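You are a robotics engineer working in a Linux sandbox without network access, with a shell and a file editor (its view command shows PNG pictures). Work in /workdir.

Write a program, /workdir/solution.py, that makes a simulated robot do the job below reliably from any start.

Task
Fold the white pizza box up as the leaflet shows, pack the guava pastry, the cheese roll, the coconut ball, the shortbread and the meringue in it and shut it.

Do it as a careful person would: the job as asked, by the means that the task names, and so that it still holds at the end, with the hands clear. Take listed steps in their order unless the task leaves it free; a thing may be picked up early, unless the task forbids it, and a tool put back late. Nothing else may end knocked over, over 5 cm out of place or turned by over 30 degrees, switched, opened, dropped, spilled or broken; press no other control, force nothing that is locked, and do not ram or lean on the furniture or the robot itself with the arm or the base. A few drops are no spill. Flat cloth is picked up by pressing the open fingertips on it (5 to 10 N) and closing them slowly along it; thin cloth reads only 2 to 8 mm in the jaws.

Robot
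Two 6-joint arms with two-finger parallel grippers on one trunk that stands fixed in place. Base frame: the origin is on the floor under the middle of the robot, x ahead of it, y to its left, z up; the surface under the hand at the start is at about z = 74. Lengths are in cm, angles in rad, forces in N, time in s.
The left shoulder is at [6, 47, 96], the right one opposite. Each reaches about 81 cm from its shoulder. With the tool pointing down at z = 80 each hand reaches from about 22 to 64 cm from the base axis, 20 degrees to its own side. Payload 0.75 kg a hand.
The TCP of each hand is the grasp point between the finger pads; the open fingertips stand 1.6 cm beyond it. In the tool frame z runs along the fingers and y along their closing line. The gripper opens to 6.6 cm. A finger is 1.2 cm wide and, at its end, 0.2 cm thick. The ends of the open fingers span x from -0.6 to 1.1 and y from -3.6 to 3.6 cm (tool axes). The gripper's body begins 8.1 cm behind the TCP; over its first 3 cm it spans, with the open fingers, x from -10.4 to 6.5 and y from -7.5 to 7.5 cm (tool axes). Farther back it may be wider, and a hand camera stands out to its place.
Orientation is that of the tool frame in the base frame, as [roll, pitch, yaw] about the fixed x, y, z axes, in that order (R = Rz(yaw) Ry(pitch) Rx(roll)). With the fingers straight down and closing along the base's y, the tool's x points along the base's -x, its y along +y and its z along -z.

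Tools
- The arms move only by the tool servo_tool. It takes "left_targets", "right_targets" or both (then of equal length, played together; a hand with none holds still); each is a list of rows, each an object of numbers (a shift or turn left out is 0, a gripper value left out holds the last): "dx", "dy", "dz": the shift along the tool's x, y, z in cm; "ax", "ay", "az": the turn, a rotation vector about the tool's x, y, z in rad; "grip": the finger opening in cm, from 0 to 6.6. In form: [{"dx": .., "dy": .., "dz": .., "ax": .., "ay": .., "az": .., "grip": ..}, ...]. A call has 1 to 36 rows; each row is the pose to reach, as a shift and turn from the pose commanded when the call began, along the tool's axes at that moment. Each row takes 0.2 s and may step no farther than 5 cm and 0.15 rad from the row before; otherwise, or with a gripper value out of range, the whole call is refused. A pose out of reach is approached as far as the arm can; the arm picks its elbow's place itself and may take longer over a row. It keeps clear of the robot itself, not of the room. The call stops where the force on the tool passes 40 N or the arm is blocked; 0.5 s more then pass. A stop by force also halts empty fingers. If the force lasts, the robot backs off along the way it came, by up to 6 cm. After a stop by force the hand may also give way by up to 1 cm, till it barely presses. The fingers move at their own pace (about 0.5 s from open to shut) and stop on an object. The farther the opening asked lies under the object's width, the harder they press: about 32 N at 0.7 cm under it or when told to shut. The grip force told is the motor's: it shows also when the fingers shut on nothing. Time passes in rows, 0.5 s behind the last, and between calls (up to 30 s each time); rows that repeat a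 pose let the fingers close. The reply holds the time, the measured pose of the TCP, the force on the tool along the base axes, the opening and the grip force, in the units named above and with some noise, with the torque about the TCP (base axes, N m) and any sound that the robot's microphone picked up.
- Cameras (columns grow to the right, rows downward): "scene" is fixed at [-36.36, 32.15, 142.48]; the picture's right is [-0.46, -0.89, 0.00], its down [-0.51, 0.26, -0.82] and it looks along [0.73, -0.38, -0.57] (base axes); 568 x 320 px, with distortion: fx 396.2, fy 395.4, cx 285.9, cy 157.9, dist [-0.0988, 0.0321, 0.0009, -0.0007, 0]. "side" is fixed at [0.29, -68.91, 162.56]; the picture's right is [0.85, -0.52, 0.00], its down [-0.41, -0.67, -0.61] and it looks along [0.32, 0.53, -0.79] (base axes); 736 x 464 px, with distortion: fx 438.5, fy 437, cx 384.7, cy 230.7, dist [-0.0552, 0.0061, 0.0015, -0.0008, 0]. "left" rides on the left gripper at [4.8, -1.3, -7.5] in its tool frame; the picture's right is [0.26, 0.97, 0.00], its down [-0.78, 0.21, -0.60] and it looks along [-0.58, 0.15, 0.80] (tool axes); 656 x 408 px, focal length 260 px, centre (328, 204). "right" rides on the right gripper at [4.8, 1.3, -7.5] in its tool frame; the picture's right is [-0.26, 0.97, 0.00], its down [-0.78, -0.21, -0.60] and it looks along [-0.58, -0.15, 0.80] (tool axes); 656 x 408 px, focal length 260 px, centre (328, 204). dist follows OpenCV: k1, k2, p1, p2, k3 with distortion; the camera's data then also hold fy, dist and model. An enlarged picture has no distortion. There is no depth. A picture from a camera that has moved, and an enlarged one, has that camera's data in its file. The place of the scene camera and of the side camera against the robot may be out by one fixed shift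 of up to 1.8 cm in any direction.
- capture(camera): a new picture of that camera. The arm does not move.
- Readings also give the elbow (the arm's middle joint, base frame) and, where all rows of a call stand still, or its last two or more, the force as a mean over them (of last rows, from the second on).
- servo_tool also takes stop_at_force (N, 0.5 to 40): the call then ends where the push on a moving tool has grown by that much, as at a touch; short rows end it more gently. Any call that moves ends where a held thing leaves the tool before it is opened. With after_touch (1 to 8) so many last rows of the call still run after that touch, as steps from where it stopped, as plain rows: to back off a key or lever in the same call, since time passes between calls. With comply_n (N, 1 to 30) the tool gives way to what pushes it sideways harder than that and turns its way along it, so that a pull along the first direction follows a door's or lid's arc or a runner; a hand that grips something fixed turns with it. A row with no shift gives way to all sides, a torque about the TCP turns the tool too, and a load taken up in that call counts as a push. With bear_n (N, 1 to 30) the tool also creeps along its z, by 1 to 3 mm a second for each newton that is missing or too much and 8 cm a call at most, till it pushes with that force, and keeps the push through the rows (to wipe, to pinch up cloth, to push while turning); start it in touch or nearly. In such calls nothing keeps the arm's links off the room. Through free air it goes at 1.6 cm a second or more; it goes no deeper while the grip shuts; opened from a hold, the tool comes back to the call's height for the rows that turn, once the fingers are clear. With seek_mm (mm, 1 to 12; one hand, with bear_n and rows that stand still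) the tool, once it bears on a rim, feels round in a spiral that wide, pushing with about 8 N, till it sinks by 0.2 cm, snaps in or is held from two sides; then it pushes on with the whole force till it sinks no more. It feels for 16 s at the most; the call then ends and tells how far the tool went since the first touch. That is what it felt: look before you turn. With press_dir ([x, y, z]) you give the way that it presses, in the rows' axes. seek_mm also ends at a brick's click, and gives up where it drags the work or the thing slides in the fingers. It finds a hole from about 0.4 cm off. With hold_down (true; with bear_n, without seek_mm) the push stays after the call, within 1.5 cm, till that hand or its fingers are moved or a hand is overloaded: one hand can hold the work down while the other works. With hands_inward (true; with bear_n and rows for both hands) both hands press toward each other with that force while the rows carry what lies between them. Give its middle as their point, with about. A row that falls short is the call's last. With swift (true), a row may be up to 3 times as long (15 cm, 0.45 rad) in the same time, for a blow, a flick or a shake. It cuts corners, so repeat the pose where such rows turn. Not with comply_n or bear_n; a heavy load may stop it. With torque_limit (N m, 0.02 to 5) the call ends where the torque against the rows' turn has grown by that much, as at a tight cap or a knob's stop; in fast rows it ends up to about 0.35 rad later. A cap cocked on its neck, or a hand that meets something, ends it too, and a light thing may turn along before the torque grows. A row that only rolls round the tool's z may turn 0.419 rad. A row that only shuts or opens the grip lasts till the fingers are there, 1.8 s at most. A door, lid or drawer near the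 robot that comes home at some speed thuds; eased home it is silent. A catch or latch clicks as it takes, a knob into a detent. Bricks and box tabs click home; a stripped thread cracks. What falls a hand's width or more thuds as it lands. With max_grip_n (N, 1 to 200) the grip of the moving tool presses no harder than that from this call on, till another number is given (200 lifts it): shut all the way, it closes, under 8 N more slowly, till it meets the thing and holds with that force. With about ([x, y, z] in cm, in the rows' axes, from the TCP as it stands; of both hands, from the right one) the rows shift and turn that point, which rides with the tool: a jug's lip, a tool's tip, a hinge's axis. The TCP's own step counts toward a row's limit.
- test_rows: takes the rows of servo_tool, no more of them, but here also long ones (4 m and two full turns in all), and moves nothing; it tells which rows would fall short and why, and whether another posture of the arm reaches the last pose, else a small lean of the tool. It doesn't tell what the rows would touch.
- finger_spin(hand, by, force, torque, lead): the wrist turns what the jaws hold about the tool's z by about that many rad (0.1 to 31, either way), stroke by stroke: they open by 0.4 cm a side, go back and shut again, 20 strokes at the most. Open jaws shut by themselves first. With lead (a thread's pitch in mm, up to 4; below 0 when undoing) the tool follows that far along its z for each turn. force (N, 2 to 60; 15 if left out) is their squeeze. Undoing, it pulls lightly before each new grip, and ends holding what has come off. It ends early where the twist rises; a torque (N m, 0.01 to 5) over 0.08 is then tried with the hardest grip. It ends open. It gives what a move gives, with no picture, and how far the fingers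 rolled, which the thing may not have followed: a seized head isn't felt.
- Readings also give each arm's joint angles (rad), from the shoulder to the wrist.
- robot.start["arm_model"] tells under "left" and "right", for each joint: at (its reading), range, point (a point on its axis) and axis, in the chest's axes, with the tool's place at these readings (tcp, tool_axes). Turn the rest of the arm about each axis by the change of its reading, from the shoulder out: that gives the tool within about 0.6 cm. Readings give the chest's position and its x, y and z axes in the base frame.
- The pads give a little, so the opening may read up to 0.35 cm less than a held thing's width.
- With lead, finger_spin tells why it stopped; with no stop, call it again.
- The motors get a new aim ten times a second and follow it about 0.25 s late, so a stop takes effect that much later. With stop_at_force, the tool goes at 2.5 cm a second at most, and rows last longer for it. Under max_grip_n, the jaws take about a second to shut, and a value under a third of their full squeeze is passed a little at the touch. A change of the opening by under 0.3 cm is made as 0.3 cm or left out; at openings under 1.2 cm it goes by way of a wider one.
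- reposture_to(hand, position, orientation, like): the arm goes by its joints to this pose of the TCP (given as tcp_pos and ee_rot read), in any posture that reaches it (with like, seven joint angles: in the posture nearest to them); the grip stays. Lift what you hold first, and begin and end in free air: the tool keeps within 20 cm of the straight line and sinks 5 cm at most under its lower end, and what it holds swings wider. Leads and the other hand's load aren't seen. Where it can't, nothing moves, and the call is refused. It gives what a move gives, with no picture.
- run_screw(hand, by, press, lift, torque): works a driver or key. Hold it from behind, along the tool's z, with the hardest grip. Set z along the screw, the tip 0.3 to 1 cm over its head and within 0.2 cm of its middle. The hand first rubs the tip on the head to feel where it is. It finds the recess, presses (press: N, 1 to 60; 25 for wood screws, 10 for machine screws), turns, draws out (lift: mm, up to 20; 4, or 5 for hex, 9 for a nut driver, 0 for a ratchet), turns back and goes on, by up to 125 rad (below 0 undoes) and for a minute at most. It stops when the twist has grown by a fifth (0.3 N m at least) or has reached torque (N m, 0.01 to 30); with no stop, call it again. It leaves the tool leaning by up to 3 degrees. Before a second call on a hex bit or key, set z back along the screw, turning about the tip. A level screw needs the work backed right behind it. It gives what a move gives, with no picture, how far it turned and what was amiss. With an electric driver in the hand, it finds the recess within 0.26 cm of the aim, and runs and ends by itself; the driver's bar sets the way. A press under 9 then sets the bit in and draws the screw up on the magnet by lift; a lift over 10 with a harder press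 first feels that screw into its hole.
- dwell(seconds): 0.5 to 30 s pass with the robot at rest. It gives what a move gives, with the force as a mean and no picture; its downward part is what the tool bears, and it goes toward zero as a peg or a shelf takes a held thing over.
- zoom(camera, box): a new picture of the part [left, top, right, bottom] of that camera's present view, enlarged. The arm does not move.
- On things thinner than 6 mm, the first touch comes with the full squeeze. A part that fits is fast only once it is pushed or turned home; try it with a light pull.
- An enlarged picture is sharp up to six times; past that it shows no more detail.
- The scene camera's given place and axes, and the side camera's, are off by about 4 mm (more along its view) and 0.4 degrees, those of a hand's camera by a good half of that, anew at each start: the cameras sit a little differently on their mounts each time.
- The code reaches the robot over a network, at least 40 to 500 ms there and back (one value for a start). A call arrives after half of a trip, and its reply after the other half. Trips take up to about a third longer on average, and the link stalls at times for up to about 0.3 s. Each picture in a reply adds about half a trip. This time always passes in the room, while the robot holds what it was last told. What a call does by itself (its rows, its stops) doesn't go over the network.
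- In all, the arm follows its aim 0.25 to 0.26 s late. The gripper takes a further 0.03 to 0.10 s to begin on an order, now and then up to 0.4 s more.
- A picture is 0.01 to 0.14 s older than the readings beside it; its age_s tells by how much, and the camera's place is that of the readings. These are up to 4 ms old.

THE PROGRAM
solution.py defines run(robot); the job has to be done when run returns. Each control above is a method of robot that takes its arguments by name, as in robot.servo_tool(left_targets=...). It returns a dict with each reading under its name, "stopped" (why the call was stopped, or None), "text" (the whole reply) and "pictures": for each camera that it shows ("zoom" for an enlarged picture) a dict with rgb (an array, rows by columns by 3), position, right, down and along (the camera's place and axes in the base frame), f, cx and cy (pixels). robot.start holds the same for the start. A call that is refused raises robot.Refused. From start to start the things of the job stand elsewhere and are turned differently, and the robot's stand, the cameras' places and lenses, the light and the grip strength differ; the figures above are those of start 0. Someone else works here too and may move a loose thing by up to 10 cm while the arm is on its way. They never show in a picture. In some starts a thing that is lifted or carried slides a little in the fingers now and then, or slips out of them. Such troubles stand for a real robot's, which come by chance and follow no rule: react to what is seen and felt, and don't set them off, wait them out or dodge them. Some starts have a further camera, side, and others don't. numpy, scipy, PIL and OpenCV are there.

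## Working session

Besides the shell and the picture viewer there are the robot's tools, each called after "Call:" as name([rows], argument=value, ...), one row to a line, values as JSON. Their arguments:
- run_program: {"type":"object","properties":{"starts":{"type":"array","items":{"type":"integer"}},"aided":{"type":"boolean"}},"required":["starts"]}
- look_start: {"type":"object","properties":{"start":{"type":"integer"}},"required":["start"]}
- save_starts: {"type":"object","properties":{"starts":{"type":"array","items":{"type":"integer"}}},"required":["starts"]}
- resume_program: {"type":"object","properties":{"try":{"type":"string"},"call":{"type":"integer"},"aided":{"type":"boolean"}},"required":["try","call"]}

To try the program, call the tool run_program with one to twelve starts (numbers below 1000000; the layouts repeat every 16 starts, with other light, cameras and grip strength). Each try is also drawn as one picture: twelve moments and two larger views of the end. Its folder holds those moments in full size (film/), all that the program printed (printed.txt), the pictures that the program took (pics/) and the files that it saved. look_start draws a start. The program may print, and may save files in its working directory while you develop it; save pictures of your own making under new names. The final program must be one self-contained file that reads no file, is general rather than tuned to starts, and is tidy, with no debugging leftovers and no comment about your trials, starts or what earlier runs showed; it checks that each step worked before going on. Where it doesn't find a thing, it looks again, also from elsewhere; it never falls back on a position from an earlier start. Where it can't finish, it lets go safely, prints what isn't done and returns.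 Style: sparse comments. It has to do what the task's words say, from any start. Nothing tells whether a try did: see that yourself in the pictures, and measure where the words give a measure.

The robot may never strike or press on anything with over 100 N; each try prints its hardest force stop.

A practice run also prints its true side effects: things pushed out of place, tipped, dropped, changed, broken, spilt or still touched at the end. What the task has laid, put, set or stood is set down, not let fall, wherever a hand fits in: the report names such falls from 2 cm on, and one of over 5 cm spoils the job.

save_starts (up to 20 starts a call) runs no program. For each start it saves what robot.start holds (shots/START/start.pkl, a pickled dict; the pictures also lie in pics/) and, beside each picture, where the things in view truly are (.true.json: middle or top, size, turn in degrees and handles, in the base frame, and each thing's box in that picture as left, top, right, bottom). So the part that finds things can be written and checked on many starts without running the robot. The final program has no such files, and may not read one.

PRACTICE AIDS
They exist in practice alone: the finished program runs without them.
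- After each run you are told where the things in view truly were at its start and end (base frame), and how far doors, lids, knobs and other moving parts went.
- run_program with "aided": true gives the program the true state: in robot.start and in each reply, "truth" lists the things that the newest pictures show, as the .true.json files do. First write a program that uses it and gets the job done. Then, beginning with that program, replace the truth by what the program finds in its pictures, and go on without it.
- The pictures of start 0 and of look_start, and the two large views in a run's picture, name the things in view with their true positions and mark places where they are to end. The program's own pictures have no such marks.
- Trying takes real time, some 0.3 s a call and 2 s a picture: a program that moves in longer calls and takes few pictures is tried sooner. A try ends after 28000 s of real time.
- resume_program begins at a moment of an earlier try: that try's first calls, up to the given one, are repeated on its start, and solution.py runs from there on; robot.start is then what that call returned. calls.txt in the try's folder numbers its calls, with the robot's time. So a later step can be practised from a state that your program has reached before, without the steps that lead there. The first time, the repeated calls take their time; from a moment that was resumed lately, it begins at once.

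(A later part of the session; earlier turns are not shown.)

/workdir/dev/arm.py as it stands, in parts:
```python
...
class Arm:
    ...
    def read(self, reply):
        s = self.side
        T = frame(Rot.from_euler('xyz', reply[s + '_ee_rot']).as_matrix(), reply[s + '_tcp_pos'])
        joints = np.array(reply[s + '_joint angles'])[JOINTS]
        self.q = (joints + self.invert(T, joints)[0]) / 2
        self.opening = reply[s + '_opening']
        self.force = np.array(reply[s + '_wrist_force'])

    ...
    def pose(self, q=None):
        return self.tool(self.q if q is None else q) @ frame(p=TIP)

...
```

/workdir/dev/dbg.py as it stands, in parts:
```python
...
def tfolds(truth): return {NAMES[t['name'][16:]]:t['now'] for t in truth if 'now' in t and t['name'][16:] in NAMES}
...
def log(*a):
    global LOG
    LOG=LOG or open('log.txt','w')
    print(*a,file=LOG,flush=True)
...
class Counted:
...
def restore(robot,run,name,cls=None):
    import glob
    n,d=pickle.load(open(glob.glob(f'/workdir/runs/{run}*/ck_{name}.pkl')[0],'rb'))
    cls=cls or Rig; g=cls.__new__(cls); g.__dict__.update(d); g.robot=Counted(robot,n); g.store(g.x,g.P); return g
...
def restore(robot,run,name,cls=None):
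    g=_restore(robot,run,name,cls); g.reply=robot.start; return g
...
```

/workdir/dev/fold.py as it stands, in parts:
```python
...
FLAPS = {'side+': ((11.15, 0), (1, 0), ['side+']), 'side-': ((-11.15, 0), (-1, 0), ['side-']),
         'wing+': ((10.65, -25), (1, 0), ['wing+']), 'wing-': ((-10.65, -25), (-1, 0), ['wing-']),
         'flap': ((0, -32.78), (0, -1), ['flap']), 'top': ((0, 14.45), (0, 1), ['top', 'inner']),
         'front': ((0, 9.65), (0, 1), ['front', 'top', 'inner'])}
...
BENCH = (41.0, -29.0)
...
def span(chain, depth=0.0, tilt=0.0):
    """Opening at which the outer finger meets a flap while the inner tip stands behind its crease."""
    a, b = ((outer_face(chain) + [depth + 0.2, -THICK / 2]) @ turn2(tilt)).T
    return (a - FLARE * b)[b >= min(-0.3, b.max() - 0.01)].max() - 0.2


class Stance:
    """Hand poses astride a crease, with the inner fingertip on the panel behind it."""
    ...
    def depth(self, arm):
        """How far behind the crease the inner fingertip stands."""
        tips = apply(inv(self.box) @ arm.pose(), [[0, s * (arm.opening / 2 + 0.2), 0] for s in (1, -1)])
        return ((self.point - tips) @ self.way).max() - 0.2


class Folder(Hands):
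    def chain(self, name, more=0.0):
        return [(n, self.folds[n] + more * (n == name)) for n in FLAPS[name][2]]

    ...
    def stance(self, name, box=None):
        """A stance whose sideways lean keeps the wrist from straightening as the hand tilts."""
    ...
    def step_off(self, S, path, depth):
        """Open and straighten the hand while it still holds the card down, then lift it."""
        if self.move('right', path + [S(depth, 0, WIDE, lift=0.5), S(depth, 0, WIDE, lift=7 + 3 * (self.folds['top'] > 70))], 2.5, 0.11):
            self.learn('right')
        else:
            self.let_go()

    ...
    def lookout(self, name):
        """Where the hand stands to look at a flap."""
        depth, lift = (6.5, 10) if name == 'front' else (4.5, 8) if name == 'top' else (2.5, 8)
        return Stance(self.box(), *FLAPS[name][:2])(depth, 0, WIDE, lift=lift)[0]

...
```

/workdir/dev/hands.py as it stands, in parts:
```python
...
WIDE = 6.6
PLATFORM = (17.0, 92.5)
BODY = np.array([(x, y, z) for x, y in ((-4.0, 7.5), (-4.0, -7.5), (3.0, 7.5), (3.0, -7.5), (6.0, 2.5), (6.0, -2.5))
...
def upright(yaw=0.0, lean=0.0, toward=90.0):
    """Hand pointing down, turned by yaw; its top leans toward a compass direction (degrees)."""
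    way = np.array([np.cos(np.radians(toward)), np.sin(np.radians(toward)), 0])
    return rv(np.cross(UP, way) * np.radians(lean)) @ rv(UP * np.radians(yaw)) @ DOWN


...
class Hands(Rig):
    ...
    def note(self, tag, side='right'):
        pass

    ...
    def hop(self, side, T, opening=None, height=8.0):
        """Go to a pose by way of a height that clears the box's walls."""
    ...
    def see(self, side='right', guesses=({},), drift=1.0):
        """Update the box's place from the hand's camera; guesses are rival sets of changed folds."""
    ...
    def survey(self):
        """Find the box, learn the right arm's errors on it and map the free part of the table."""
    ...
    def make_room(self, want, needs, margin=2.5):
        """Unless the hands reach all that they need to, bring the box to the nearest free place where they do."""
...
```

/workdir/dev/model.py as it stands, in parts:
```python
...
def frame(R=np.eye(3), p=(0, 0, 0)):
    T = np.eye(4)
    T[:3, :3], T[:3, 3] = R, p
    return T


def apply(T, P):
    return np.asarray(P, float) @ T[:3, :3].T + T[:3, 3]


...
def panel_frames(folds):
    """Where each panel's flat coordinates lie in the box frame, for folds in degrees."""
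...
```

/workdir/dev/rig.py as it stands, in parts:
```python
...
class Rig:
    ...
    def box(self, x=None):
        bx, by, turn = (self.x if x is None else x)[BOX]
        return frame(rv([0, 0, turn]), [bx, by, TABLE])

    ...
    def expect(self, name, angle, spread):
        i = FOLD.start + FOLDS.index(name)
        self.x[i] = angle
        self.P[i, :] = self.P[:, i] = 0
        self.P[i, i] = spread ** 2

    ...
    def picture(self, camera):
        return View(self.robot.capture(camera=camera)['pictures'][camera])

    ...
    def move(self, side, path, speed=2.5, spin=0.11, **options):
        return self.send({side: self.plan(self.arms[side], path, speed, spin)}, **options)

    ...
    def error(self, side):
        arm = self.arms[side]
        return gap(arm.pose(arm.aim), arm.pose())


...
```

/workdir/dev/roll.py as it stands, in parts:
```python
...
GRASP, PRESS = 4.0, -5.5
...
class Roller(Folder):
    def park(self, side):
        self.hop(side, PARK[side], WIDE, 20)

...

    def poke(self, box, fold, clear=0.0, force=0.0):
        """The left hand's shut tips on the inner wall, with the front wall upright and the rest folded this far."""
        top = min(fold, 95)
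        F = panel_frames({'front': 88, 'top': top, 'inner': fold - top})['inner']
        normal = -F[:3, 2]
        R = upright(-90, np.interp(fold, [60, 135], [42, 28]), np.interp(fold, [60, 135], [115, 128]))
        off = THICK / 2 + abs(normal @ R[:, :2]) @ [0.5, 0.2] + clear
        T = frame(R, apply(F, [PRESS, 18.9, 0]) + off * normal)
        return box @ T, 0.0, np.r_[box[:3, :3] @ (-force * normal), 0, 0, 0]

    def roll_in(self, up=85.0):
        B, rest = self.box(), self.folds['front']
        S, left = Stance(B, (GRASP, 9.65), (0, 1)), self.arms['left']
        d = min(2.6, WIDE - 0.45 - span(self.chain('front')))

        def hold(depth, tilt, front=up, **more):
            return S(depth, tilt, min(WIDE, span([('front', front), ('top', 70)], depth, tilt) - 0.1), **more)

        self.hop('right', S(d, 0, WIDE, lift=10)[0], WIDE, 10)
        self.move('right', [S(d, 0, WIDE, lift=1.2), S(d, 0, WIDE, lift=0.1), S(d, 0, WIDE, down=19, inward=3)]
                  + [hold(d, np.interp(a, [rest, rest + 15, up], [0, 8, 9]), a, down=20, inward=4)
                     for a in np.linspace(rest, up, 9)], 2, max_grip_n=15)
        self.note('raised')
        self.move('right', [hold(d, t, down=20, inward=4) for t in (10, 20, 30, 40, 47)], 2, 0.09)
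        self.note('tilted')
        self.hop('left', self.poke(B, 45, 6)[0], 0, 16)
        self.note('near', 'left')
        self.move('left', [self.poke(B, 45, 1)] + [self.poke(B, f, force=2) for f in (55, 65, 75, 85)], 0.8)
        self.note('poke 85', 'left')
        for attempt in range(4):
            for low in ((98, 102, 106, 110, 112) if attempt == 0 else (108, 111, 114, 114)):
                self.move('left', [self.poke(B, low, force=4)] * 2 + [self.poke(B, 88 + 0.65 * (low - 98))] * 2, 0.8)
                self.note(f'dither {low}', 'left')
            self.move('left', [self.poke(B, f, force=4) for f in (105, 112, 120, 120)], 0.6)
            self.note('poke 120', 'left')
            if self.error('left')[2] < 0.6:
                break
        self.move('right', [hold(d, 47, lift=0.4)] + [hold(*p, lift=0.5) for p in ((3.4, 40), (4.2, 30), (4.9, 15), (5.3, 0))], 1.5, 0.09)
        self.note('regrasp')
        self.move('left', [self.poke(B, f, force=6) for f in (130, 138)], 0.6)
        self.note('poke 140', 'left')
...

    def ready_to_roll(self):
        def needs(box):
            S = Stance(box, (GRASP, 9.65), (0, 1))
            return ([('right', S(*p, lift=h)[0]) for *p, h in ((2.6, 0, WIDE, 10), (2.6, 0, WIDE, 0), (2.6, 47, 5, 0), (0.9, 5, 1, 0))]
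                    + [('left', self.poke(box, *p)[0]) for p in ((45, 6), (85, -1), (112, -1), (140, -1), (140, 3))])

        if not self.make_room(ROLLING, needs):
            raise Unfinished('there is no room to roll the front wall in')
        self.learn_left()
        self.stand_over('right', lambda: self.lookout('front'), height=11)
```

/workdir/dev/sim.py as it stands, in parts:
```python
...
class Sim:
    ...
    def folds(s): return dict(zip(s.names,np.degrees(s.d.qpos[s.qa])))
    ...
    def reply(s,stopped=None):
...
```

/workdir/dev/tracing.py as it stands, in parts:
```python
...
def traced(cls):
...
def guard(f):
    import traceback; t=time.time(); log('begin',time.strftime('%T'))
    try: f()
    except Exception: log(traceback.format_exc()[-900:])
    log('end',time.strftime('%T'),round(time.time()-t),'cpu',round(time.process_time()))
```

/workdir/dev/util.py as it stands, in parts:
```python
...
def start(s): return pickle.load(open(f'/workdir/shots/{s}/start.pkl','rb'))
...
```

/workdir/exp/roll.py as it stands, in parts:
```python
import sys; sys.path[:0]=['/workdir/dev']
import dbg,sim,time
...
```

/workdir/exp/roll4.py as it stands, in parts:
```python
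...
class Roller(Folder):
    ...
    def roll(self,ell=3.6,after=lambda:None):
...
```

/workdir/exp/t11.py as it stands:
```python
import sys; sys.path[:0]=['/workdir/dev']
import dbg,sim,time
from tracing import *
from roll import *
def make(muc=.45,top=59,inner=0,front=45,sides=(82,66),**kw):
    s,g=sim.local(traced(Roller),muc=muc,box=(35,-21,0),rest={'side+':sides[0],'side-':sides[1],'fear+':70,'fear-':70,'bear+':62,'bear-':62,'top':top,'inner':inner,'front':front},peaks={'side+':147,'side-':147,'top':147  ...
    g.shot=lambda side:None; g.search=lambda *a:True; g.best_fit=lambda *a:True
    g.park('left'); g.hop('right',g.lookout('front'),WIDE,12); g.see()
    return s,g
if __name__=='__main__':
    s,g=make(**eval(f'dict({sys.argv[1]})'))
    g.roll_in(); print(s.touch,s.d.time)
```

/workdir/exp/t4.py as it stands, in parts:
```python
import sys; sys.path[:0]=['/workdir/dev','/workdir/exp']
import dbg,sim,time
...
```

```bash
cd /workdir; python - <<'EOF'
s=open('dev/roll.py').read()
i,j=s.index("    def poke("),s.index("    def ready_to_roll")
new='''    def poke(self, box, fold, clear=0.0, force=0.0):
        """The left hand's shut tips on the inner wall, with the front wall upright and the rest folded this far."""
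        share = self.folds['top'] / max(1.0, self.folds['top'] + self.folds['inner'])
        top = min(fold * share, 95) if share > 0.5 else max(self.folds['top'], fold - 130)
        F = panel_frames({'front': 88, 'top': top, 'inner': fold - top})['inner']
        normal = -F[:3, 2]
        R = upright(-90, np.interp(fold, [60, 135], [42, 28]), np.interp(fold, [60, 135], [115, 128]))
        off = THICK / 2 + abs(normal @ R[:, :2]) @ [0.5, 0.2] + clear
        T = frame(R, apply(F, [PRESS, 18.9, 0]) + off * normal)
        return box @ T, 0.0, np.r_[box[:3, :3] @ (-force * normal), 0, 0, 0]

    def roll_in(self, up=85.0):
        B, rest = self.box(), self.folds['front']
        S, left = Stance(B, (GRASP, 9.65), (0, 1)), self.arms['left']
        d = min(2.6, WIDE - 0.45 - span(self.chain('front')))
        curl = [(n, self.folds[n]) for n in ('top', 'inner')]

        def hold(depth, tilt, front=up, **more):
            return S(depth, tilt, min(WIDE, span([('front', front)] + curl, depth, tilt) - 0.1), **more)

        self.hop('right', S(d, 0, WIDE, lift=10)[0], WIDE, 10)
        self.move('right', [S(d, 0, WIDE, lift=1.2), S(d, 0, WIDE, lift=0.1), S(d, 0, WIDE, down=19, inward=3)]
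                  + [hold(d, np.interp(a, [rest, rest + 15, up], [0, 8, 9]), a, down=20, inward=4)
                     for a in np.linspace(rest, up, 9)], 2, max_grip_n=15)
        self.note('raised')
        self.move('right', [hold(d, t, down=20, inward=4) for t in (10, 20, 30, 40, 47)], 2, 0.09)
        self.note('tilted')
        self.hop('left', self.poke(B, 45, 6)[0], 0, 16)
        self.note('near', 'left')
        self.move('left', [self.poke(B, 45, 1)] + [self.poke(B, f, force=2) for f in (55, 65, 75, 85)], 0.8)
        self.note('poke 85', 'left')
        for attempt in range(4):
            for low in ((98, 102, 106, 110, 112) if attempt == 0 else (108, 111, 114, 114)):
                self.move('left', [self.poke(B, low, force=4)] * 2 + [self.poke(B, 88 + 0.65 * (low - 98))] * 2, 0.8)
                self.note(f'dither {low}', 'left')
            self.move('left', [self.poke(B, f, force=4) for f in (105, 112, 120, 120)], 0.6)
            self.note('poke 120', 'left')
            if self.error('left')[2] < 0.6:
                break
        self.finish(B, S, d, hold)

    def finish(self, B, S, d, hold):
        left = self.arms['left']
        self.move('right', [hold(d, 47, lift=0.4)] + [hold(*p, 83, lift=0.5) for p in ((3.7, 42), (4.7, 32), (5.6, 18), (6.0, 6), (6.1, 0))]
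                  + [hold(6.1, 0, down=15)], 1.5, 0.09)
        self.note('regrasp')
        self.move('left', [self.poke(B, f, force=6) for f in (130, 140)], 0.6)
        self.note('poke 140', 'left')
        self.move('right', [hold(k, 0, 89, lift=0.7) for k in (6.1, 5.3, 4.5, 3.8, 3.3)], 0.6, max_grip_n=200)
        self.note('closing')
        T = left.pose(left.aim)
        self.move('left', [(T @ frame(p=[0, 0, -by]), 0) for by in (1, 9)])
        self.note('left off', 'left')
        for k, t in ((2.4, 0), (1.8, 2), (1.4, 3), (1.1, 4), (0.9, 5)):
            self.move('right', [hold(k, t, 90, lift=0.6)], 0.4)
            self.note(f'close {k}')
        self.move('right', [hold(0.9, 5, 90, lift=0.6, grip=0)] * 4, 0.4)
        self.note('squeezed')
        self.move('right', [S(1.2, 0, 1.8, lift=0.8), S(2, 0, 3.5, lift=1), S(3.5, 0, 6.6, lift=1), S(3.5, 0, 6.6, lift=10)], 2)
        self.note('free')
        self.park('left')

'''
open('dev/roll.py','w').write(s[:i]+new+s[j:])
EOF
F='s/(bear.|back|lid)=-?[0-9]+ ?//g; s/ [lr] \([^)]*\) \(/ (/; s/ t[0-9]+//'
(python exp/t11.py "muc=.65,top=3,inner=76" | sed -E "$F" | cut -c1-170 > /tmp/a.txt &  python exp/t11.py "muc=.65,top=28,inner=66" | sed -E "$F" | cut -c1-170 > /tmp/b.txt; wait); cat /tmp/a.txt; tail -16 /tmp/b.txt
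```

```text
raised    #4 (4.0 7.6 0.3) e(-0.0 -0.0 -0.0) F(10 15 16) w2.83/1 box(35.0 -21.0 0.0 0.0 0.0) front=86 inner=63 side+=62 side-=64 fear+=96 fear-=95 
tilted    #5 (4.0 7.5 0.4) e(-0.0 -0.1 -0.1) F(3 6 26) w5.24/0 box(35.0 -21.1 0.1 0.0 0.0) front=88 inner=63 side+=64 side-=65 fear+=100 fear-=99 
near      #6 (-5.6 11.8 12.4) e(-0.1 0.0 -0.2) F(3 -3 6) w-0.00/0 box(35.0 -21.1 0.1 0.0 0.0) front=88 inner=63 side+=64 side-=65 fear+=100 fear-=99 
poke 85   #7 (-5.6 5.8 7.1) e(-0.2 -0.3 0.6) F(-6 20 7) w-0.01/0 box(35.0 -21.1 0.1 0.0 0.0) front=96 inner=63 side+=66 side-=67 fear+=111 fear-=110 
dither 98 #8 (-5.6 5.8 7.0) e(-0.1 -0.3 0.6) F(4 -17 1) w-0.00/0 box(35.0 -21.1 0.1 0.0 0.0) front=95 top=2 inner=65 side+=66 side-=68 fear+=112 fear-=111 
dither 102 #9 (-5.6 5.8 6.9) e(-0.1 -0.3 0.7) F(5 -17 2) w-0.00/0 box(35.0 -21.1 0.1 0.0 0.0) front=95 top=2 inner=67 side+=67 side-=68 fear+=113 fear-=112 
dither 106 #10 (-5.6 5.7 6.8) e(-0.1 -0.3 0.8) F(5 -17 2) w-0.01/0 box(35.0 -21.1 0.1 0.0 0.0) front=95 top=3 inner=68 side+=68 side-=69 fear+=114 fear-=113 
dither 110 #11 (-5.6 5.7 6.7) e(-0.1 -0.4 0.8) F(6 -18 2) w-0.01/0 box(35.0 -21.1 0.1 0.0 0.0) front=95 top=3 inner=70 side+=68 side-=69 fear+=115 fear-=114 
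dither 112 #12 (-5.6 5.7 6.6) e(-0.1 -0.4 0.8) F(6 -18 2) w-0.01/0 box(35.0 -21.1 0.1 0.0 0.0) front=95 top=3 inner=71 side+=69 side-=70 fear+=116 fear-=114 
poke 120  #13 (-5.6 5.4 6.3) e(-0.1 -0.9 1.9) F(-8 22 13) w-0.03/0 box(35.0 -21.1 0.1 0.0 0.0) front=98 top=4 inner=71 side+=71 side-=72 fear+=121 fear-=120 
dither 108 #14 (-5.6 5.8 6.5) e(-0.1 -0.2 0.6) F(5 -17 1) w-0.00/0 box(35.0 -21.1 0.1 0.0 0.0) front=94 top=4 inner=73 side+=69 side-=70 fear+=115 fear-=114 
dither 111 #15 (-5.6 5.8 6.5) e(-0.1 -0.3 0.7) F(6 -18 2) w-0.01/0 box(35.0 -21.1 0.1 0.0 0.0) front=94 top=4 inner=74 side+=70 side-=71 fear+=116 fear-=114 
dither 114 #16 (-5.6 5.7 6.4) e(-0.1 -0.3 0.7) F(6 -18 2) w-0.01/0 box(35.0 -21.1 0.1 0.0 0.0) front=94 top=4 inner=75 side+=70 side-=71 fear+=117 fear-=115 
dither 114 #17 (-5.6 5.7 6.4) e(-0.1 -0.3 0.7) F(6 -18 2) w-0.01/0 box(35.0 -21.1 0.1 0.0 0.0) front=94 top=4 inner=76 side+=71 side-=72 fear+=117 fear-=115 
poke 120  #18 (-5.6 5.4 6.1) e(-0.1 -0.8 1.8) F(-8 21 12) w-0.03/0 box(35.0 -21.1 0.1 0.0 0.0) front=97 top=5 inner=76 side+=73 side-=74 fear+=122 fear-=120 
dither 108 #19 (-5.5 5.9 6.4) e(-0.0 -0.2 0.5) F(6 -17 1) w-0.00/0 box(35.0 -21.1 0.1 0.0 0.0) front=92 top=5 inner=77 side+=71 side-=72 fear+=115 fear-=113 
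dither 111 #20 (-5.5 5.8 6.4) e(-0.0 -0.2 0.5) F(6 -18 1) w-0.01/0 box(35.0 -21.1 0.1 0.0 0.0) front=92 top=5 inner=78 side+=71 side-=72 fear+=115 fear-=113 
dither 114 #21 (-5.5 5.8 6.3) e(-0.0 -0.2 0.6) F(6 -18 1) w-0.01/0 box(35.0 -21.1 0.1 0.0 0.0) front=92 top=5 inner=79 side+=72 side-=73 fear+=116 fear-=114 
dither 114 #22 (-5.5 5.8 6.3) e(-0.0 -0.2 0.6) F(6 -18 1) w-0.01/0 box(35.0 -21.1 0.1 0.0 0.0) front=92 top=5 inner=79 side+=72 side-=73 fear+=116 fear-=114 
poke 120  #23 (-5.5 5.5 6.0) e(-0.0 -0.8 1.7) F(-8 21 11) w-0.03/0 box(35.0 -21.1 0.1 0.0 0.0) front=95 top=5 inner=79 side+=74 side-=75 fear+=121 fear-=119 
dither 108 #24 (-5.5 5.9 6.3) e(-0.0 -0.2 0.4) F(6 -19 -0) w-0.01/0 box(35.0 -21.1 0.1 0.0 0.0) front=90 top=5 inner=80 side+=73 side-=74 fear+=113 fear-=110 
dither 111 #25 (-5.5 5.9 6.3) e(0.0 -0.2 0.5) F(6 -19 0) w-0.01/0 box(35.0 -21.1 0.1 0.0 0.0) front=90 top=5 inner=81 side+=73 side-=74 fear+=113 fear-=110 
dither 114 #26 (-5.5 5.8 6.2) e(0.0 -0.2 0.5) F(6 -18 1) w-0.01/0 box(35.0 -21.1 0.1 0.0 0.0) front=90 top=5 inner=82 side+=73 side-=74 fear+=114 fear-=110 
dither 114 #27 (-5.5 5.8 6.2) e(0.0 -0.2 0.5) F(6 -18 1) w-0.01/0 box(35.0 -21.1 0.1 0.0 0.0) front=90 top=5 inner=82 side+=74 side-=75 fear+=114 fear-=110 
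poke 120  #28 (-5.5 5.5 6.0) e(0.0 -0.7 1.6) F(-7 21 11) w-0.03/0 box(35.0 -21.1 0.1 0.0 0.0) front=93 top=6 inner=82 side+=76 side-=76 fear+=119 fear-=115 
regrasp   #29 (3.6 3.5 0.3) e(-0.4 -0.0 -0.0) F(-2 -2 23) w6.21/3 box(35.0 -21.1 0.0 0.0 0.0) front=93 top=6 inner=85 side+=78 side-=78 fear+=120 fear-=116 
poke 140  #30 (-5.5 5.6 5.7) e(0.0 -1.1 2.5) F(-9 20 15) w-0.03/0 box(35.0 -21.1 0.0 0.0 0.0) front=93 top=6 inner=86 side+=78 side-=78 fear+=119 fear-=115 
closing   #31 (4.2 5.5 1.1) e(0.1 -0.5 0.1) F(-12 -15 8) w4.21/32 box(35.3 -21.3 0.8 0.0 0.0) front=85 inner=96 side+=78 side-=78 fear+=108 fear-=103 
left off  #32 (-8.1 10.1 11.2) e(-0.0 0.0 0.0) F(5 -15 -2) w0.00/0 box(35.1 -20.9 0.6 0.0 0.0) front=83 inner=98 side+=78 side-=78 fear+=106 fear-=101 
close 2.4 #33 (4.1 6.3 1.1) e(0.1 -0.0 0.2) F(-9 -11 5) w4.17/32 box(35.2 -20.6 0.3 0.0 0.0) front=82 top=2 inner=97 side+=78 side-=79 fear+=104 fear-=100 
close 1.8 #34 (4.1 6.7 1.0) e(0.1 -0.0 0.2) F(10 10 -2) w4.17/32 box(35.2 -20.3 0.3 0.1 0.0) front=83 top=3 inner=97 side+=79 side-=79 fear+=106 fear-=102 
close 1.4 #35 (4.1 6.8 1.0) e(0.1 -0.1 0.2) F(10 10 -2) w4.17/32 box(35.2 -20.2 0.2 0.1 0.0) front=83 top=4 inner=96 side+=79 side-=79 fear+=107 fear-=102 
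close 1.1 #36 (4.1 7.0 1.0) e(0.1 -0.1 0.2) F(10 10 -2) w4.16/32 box(35.2 -20.1 0.3 0.1 1.0) front=83 top=4 inner=96 side+=80 side-=80 fear+=107 fear-=102 
close 0.9 #37 (4.1 7.1 0.9) e(0.1 -0.1 0.2) F(10 10 -2) w4.16/32 box(35.2 -20.0 0.3 0.2 1.0) front=84 top=5 inner=96 side+=80 side-=80 fear+=107 fear-=103 
squeezed  #38 (4.1 7.1 0.9) e(0.1 -0.0 0.2) F(9 9 -2) w4.16/32 box(35.2 -20.1 0.3 0.2 1.0) front=83 top=5 inner=96 side+=80 side-=80 fear+=106 fear-=101 
free      #39 (3.9 6.3 10.5) e(-0.1 0.2 0.2) F(-3 -3 -6) w6.60/0 box(35.1 -21.6 -0.2 0.0 0.0) front=47 inner=72 side+=75 side-=75 fear+=74 fear-=74 
{} 73.89999999998881
dither 111 #20 (-5.8 5.7 5.8) e(-0.3 -0.1 0.0) F(6 -20 -2) w-0.00/0 box(34.9 -21.2 0.1 0.0 0.0) front=88 top=27 inner=71 side+=80 side-=79 fear+=100 fear-=91 
dither 114 #21 (-5.8 5.6 5.7) e(-0.3 -0.1 0.0) F(6 -20 -2) w-0.00/0 box(34.9 -21.2 0.1 0.0 0.0) front=88 top=26 inner=74 side+=79 side-=79 fear+=90 fear-=90 
dither 114 #22 (-5.8 5.6 5.7) e(-0.3 -0.1 0.0) F(6 -20 -2) w-0.00/0 box(34.9 -21.2 0.1 0.0 0.0) front=88 top=26 inner=76 side+=80 side-=80 fear+=90 fear-=90 
poke 120  #23 (-5.7 5.8 4.7) e(-0.2 -0.2 0.4) F(-8 22 8) w-0.01/0 box(34.9 -21.2 0.1 0.0 0.0) front=88 top=27 inner=87 side+=81 side-=81 fear+=90 fear-=90 
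regrasp   #24 (3.6 3.4 0.3) e(-0.3 -0.1 -0.0) F(-2 -1 23) w6.21/2 box(34.9 -21.2 0.0 0.0 0.0) front=88 top=33 inner=90 side+=82 side-=82 fear+=89 fear-=89 
poke 140  #25 (-5.7 6.2 3.7) e(-0.2 -0.4 0.5) F(-7 15 7) w-0.01/0 box(34.9 -21.2 0.0 0.0 0.0) front=88 top=33 inner=98 side+=83 side-=83 fear+=89 fear-=89 
closing   #26 (4.0 6.3 0.9) e(0.1 0.0 -0.0) F(-9 -10 1) w3.56/10 box(34.9 -21.0 -1.4 0.6 3.0) front=88 top=35 inner=105 side+=84 side-=84 fear+=89 fear-=89 
left off  #27 (-8.1 9.9 11.2) e(-0.0 0.0 0.0) F(5 -15 -2) w0.00/0 box(34.8 -20.9 -0.9 0.7 4.0) front=88 top=36 inner=106 side+=84 side-=84 fear+=89 fear-=89 
close 2.4 #28 (4.0 7.0 0.9) e(0.0 0.0 -0.0) F(-9 -11 2) w2.91/21 box(35.1 -20.9 0.2 1.0 4.0) front=89 top=36 inner=113 side+=85 side-=85 fear+=89 fear-=89 
close 1.8 #29 (4.0 7.6 1.0) e(0.0 0.1 0.1) F(10 11 -3) w2.39/25 box(35.1 -20.8 0.3 0.8 3.0) front=89 top=40 inner=118 side+=85 side-=85 fear+=89 fear-=89 
close 1.4 #30 (4.0 8.1 1.0) e(0.0 0.0 0.1) F(10 10 -3) w1.73/13 box(35.1 -21.0 0.3 0.7 3.0) front=89 top=48 inner=120 side+=86 side-=86 fear+=89 fear-=89 
close 1.1 #31 (4.0 8.5 1.0) e(0.0 0.0 0.1) F(9 10 -3) w1.27/6 box(35.2 -21.1 0.8 0.6 1.0) front=90 top=54 inner=120 side+=87 side-=87 fear+=90 fear-=90 
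close 0.9 #32 (4.0 8.7 1.0) e(0.0 -0.0 0.1) F(10 10 -3) w1.04/4 box(35.2 -21.1 0.9 0.5 2.0) front=90 top=56 inner=122 side+=87 side-=87 fear+=90 fear-=90 
squeezed  #33 (4.0 8.8 1.0) e(0.0 -0.0 0.1) F(9 10 -3) w0.80/32 box(35.2 -21.2 0.6 0.6 1.0) front=90 top=57 inner=123 side+=88 side-=88 fear+=90 fear-=90 
free      #34 (4.0 6.2 10.5) e(-0.0 0.1 0.2) F(-3 -3 -6) w6.60/0 box(35.5 -22.0 -0.1 0.0 0.0) front=41 top=25 inner=73 side+=74 side-=74 fear+=69 fear-=69 
{} 65.69999999994965
```

```bash
cd /workdir; python - <<'EOF'
s=open('dev/hands.py').read()
s=s.replace("PLATFORM = (17.0, 92.5)","PLATFORM = (18.6, 92.5)")
open('dev/hands.py','w').write(s)
EOF
cat > exp/pry4.py <<'EOF'
from roll import *
from dbg import log,tfolds
class Test(Roller):
    def trial(self,name,G=11,tilts=(0,2,4,6,8.5,11,14,18,22,26,30,34),short=0):
        arm=self.arms['right']
        self.hop('right',self.lookout(name),WIDE,7); self.see(drift=1)
        S=self.stance(name); reach=span(self.chain(name)); out=[]
        def rec():
            T=inv(self.box())@arm.pose(); tips=apply(T,[[0,s*arm.opening/2,0] for s in(1,-1)]); u=(tips-S.point)@S.way; o=u.argmax(); tf=tfolds(self.reply["truth"])
            out.append(f'[{u[1-o]:.2f},{tips[1-o,2]:.2f} {u[o]:.2f},{tips[o,2]:.2f} w{arm.opening:.2f}/{self.reply["right_grip_force"]:.0f} f{tf.get(name,99):.0f}'+(f'+{tf.get("inner",99):.0f}' if name=='top' else '')+']')
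        d,tilt,share=(short or WIDE-0.45-reach),-2.2,0.5
        w0=reach+d+0.45
        self.move('right',[S(d,tilt,w0,lift=k) for k in(6,1.2,.15)]+[S(d,tilt,w0,down=20,share=share)],1.5)
        w=reach+d
        self.move('right',[S(d,tilt,w-.5,down=20,inward=3,share=share)]*3,max_grip_n=200); rec()
        d,w=S.depth(arm),arm.opening
        self.move('right',[S(d,tilt,w,down=22,inward=4,share=share,grip=w-1.5)]*2,max_grip_n=G); rec()
        w,d=arm.opening,S.depth(arm)
        self.move('right',[S(d,t,w-(t-tilt)*(t+tilt)/3000,down=22,inward=4,grip=max(0,w-2.2)) for t in tilts],1.0,0.12); rec()
        self.step_off(S,[S(d,tilts[-1]*.6,min(WIDE,arm.opening+1),down=14),S(d,0,WIDE,down=14)],d); rec()
        log('TRIAL',name,G,len(tilts),*out)
        a=tfolds(self.reply['truth'])
        for n in FLAPS[name][2]: self.expect(n,a.get(n,0),3)
    def go(self):
        self.survey()
        names=('side+','wing+','flap','wing-','side-','top')
        self.make_room(BENCH,lambda b:[('right',Stance(b,*FLAPS[n][:2])(1,-3,WIDE,lift=h)[0]) for n in names for h in(0,7)])
        quick=(0,2.5,5,8,12,17,23,29,35)
        self.trial('side+',11); self.trial('wing+',11,quick); self.trial('flap',8.5); self.trial('wing-',14,quick); self.trial('side-',14)
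        self.trial('top',11,short=0.05)
EOF
cat > solution.py <<'EOF'
import sys; sys.path[:0]=['/workdir/dev','/workdir/exp']
from tracing import *
from roll import *
import pry4
def run(robot):
    if robot.start['clock']<1:
        return guard(pry4.Test(Counted(robot)).go)
    g=restore(robot,'037_start3','251',traced(Roller))
    def go():
        B=g.box(); S=Stance(B,(GRASP,9.65),(0,1)); left,right=g.arms['left'],g.arms['right']
        g.expect('top',60,3); g.expect('inner',0,3); d=2.6
        def hold(depth,tilt,front=85,**more): return S(depth,tilt,min(WIDE,span([('front',front),('top',70)],depth,tilt)-0.1),**more)
        g.move('right',[hold(d,47,lift=0.4)]+[hold(*p,83,lift=0.5) for p in((3.7,42),(4.7,32),(5.6,18),(6.0,6),(6.1,0))]+[hold(6.1,0,down=15)],1.5,0.09); g.note('regrasp')
        g.move('left',[g.poke(B,f,force=5) for f in(130,138)],0.6); g.note('poke 140','left')
        g.move('right',[hold(k,0,89,lift=0.35) for k in(6.1,5.3,4.5,3.8,3.3)],0.6,max_grip_n=200); g.note('closing')
        T=left.pose(left.aim); g.move('left',[(T@frame(p=[0,0,-by]),0) for by in(1,9)]); g.note('left off','left')
        for k in range(14):
            w=right.opening
            if w<1.05: break
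            t=(5,8,2)[k%3]
            g.move('right',[S(w-0.3,t,w,lift=0.2,grip=max(0,w-1.0))]*3,0.6); g.note(f'sq {t}')
        g.move('right',[S(0.75,5,right.opening,lift=0.3,grip=0)]*5); g.note('squeezed')
        g.move('right',[S(1.0,3,right.opening+.5,lift=0.4)]*3); g.note('eased')
        g.move('right',[S(1.2,0,2,lift=0.8),S(2,0,3.5,lift=1),S(3.5,0,6.6,lift=1),S(3.5,0,6.6,lift=10)],2); g.note('free')
        g.park('left')
        g.hop('right',B@frame(upright(-90,25,-90),(0,-2,10)),WIDE,11); g.picture('right')
    guard(go)
EOF
```

```text
(no output)
```

Call:
resume_program(try="037_start3", call=251, aided=true)

```text
start 3: the program ran to its end; ended at 648 s after 14 calls; force stops 1, the hardest at 40 N; side effects: none; picture: runs/038_start3/film.png
truly, at the start (base frame, cm): white pizza box middle [34.3, -25.3, 74.1], turned -166.0 degrees; guava pastry middle [36.3, 13.4, 75.4], turned -40.0 degrees; white pizza box inside top [34.3, -25.4, 74.3], turned -166.0 degrees; cheese roll middle [42.9, 8.1, 75.5], turned -40.0 degrees; coconut ball middle [42.4, 19.6, 75.8], turned -45.0 degrees; shortbread middle [50.5, 15.9, 75.3], turned -45.0 degrees; meringue middle [48.5, 25.8, 75.9], turned -43.0 degrees; white pizza box front wall middle [31.4, -13.5, 74.1], turned to -0.0 degrees (shut 90.0, open 0.0); white pizza box left front ear middle [44.5, -10.1, 74.1], turned to -0.0 degrees (shut 90.0, open 0.0); white pizza box wall top middle [30.7, -10.9, 74.1], turned to -0.0 degrees (shut 90.0, open 0.0); white pizza box left side middle [47.4, -22.0, 74.1], turned to 0.0 degrees (shut 90.0, open 0.0); white pizza box inner wall middle [30.1, -8.3, 74.1], turned to 0.0 degrees (shut 90.0, open 0.0); baking sheet middle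 [45.4, 16.7, 74.4], turned -44.0 degrees; white pizza box back wall middle [37.1, -37.0, 74.1], turned to -0.0 degrees (shut 90.0, open 0.0); white pizza box right front ear middle [18.2, -16.6, 74.1], turned to -0.0 degrees (shut 90.0, open 0.0); white pizza box left back ear middle [50.3, -33.7, 74.1], turned to 0.0 degrees (shut 90.0, open 0.0)
truly, at the end (base frame, cm): white pizza box middle [35.2, -20.2, 74.2], turned -179.0 degrees; guava pastry middle [36.3, 13.4, 75.4], turned -40.0 degrees; white pizza box inside top [35.2, -20.3, 74.3], turned -179.0 degrees; cheese roll middle [42.9, 8.1, 75.5], turned -40.0 degrees; coconut ball middle [42.4, 19.6, 75.8], turned -45.0 degrees; shortbread middle [50.5, 15.9, 75.3], turned -45.0 degrees; meringue middle [48.5, 25.8, 75.9], turned -43.0 degrees; white pizza box wall top middle [34.9, -10.8, 79.0], turned to 81.9 degrees (shut 90.0, open 0.0); white pizza box right side middle [24.0, -20.4, 76.6], turned to 88.8 degrees (shut 90.0, open 0.0); white pizza box inner wall middle [34.9, -11.2, 76.7], turned to 97.2 degrees (shut 90.0, open 0.0); white pizza box right back ear middle [26.6, -31.0, 76.6], turned to 62.0 degrees (shut 90.0, open 0.0); white pizza box left side middle [46.4, -19.9, 76.6], turned to 88.8 degrees (shut 90.0, open 0.0); white pizza box back wall middle [35.5, -32.2, 74.2], turned to -0.0 degrees (shut 90.0, open 0.0); white pizza box left back ear middle [44.2, -30.4, 76.6], turned to 65.0 degrees (shut 90.0, open 0.0); white pizza box front wall middle [34.9, -10.5, 76.6], turned to 89.5 degrees (shut 90.0, open 0.0); white pizza box right front ear middle [26.7, -11.0, 76.6], turned to 89.6 degrees (shut 90.0, open 0.0)
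truly, parts that move: white pizza box front wall turns from 90 (shut) to 0 (open) degrees: -0 at the start, -0.2 to 115.5 on the way, 89.5 at the end; white pizza box left front ear turns from 90 (shut) to 0 (open) degrees: -0 at the start, -24.2 to 154.7 on the way, 89.6 at the end; white pizza box wall top turns from 90 (shut) to 0 (open) degrees: -0 at the start, -0.1 to 147.4 on the way, 81.9 at the end; white pizza box left side turns from 90 (shut) to 0 (open) degrees: 0 at the start, 0 to 145.5 on the way, 88.8 at the end; white pizza box inner wall turns from 90 (shut) to 0 (open) degrees: 0 at the start, -1.4 to 103.3 on the way, 97.2 at the end; white pizza box back wall turns from 90 (shut) to 0 (open) degrees: -0 at the start, -0.4 to 1.5 on the way, -0 at the end; white pizza box right front ear turns from 90 (shut) to 0 (open) degrees: -0 at the start, -21.4 to 155.2 on the way, 89.6 at the end; white pizza box left back ear turns from 90 (shut) to 0 (open) degrees: 0 at the start, -24.2 to 126.8 on the way, 65 at the end
```

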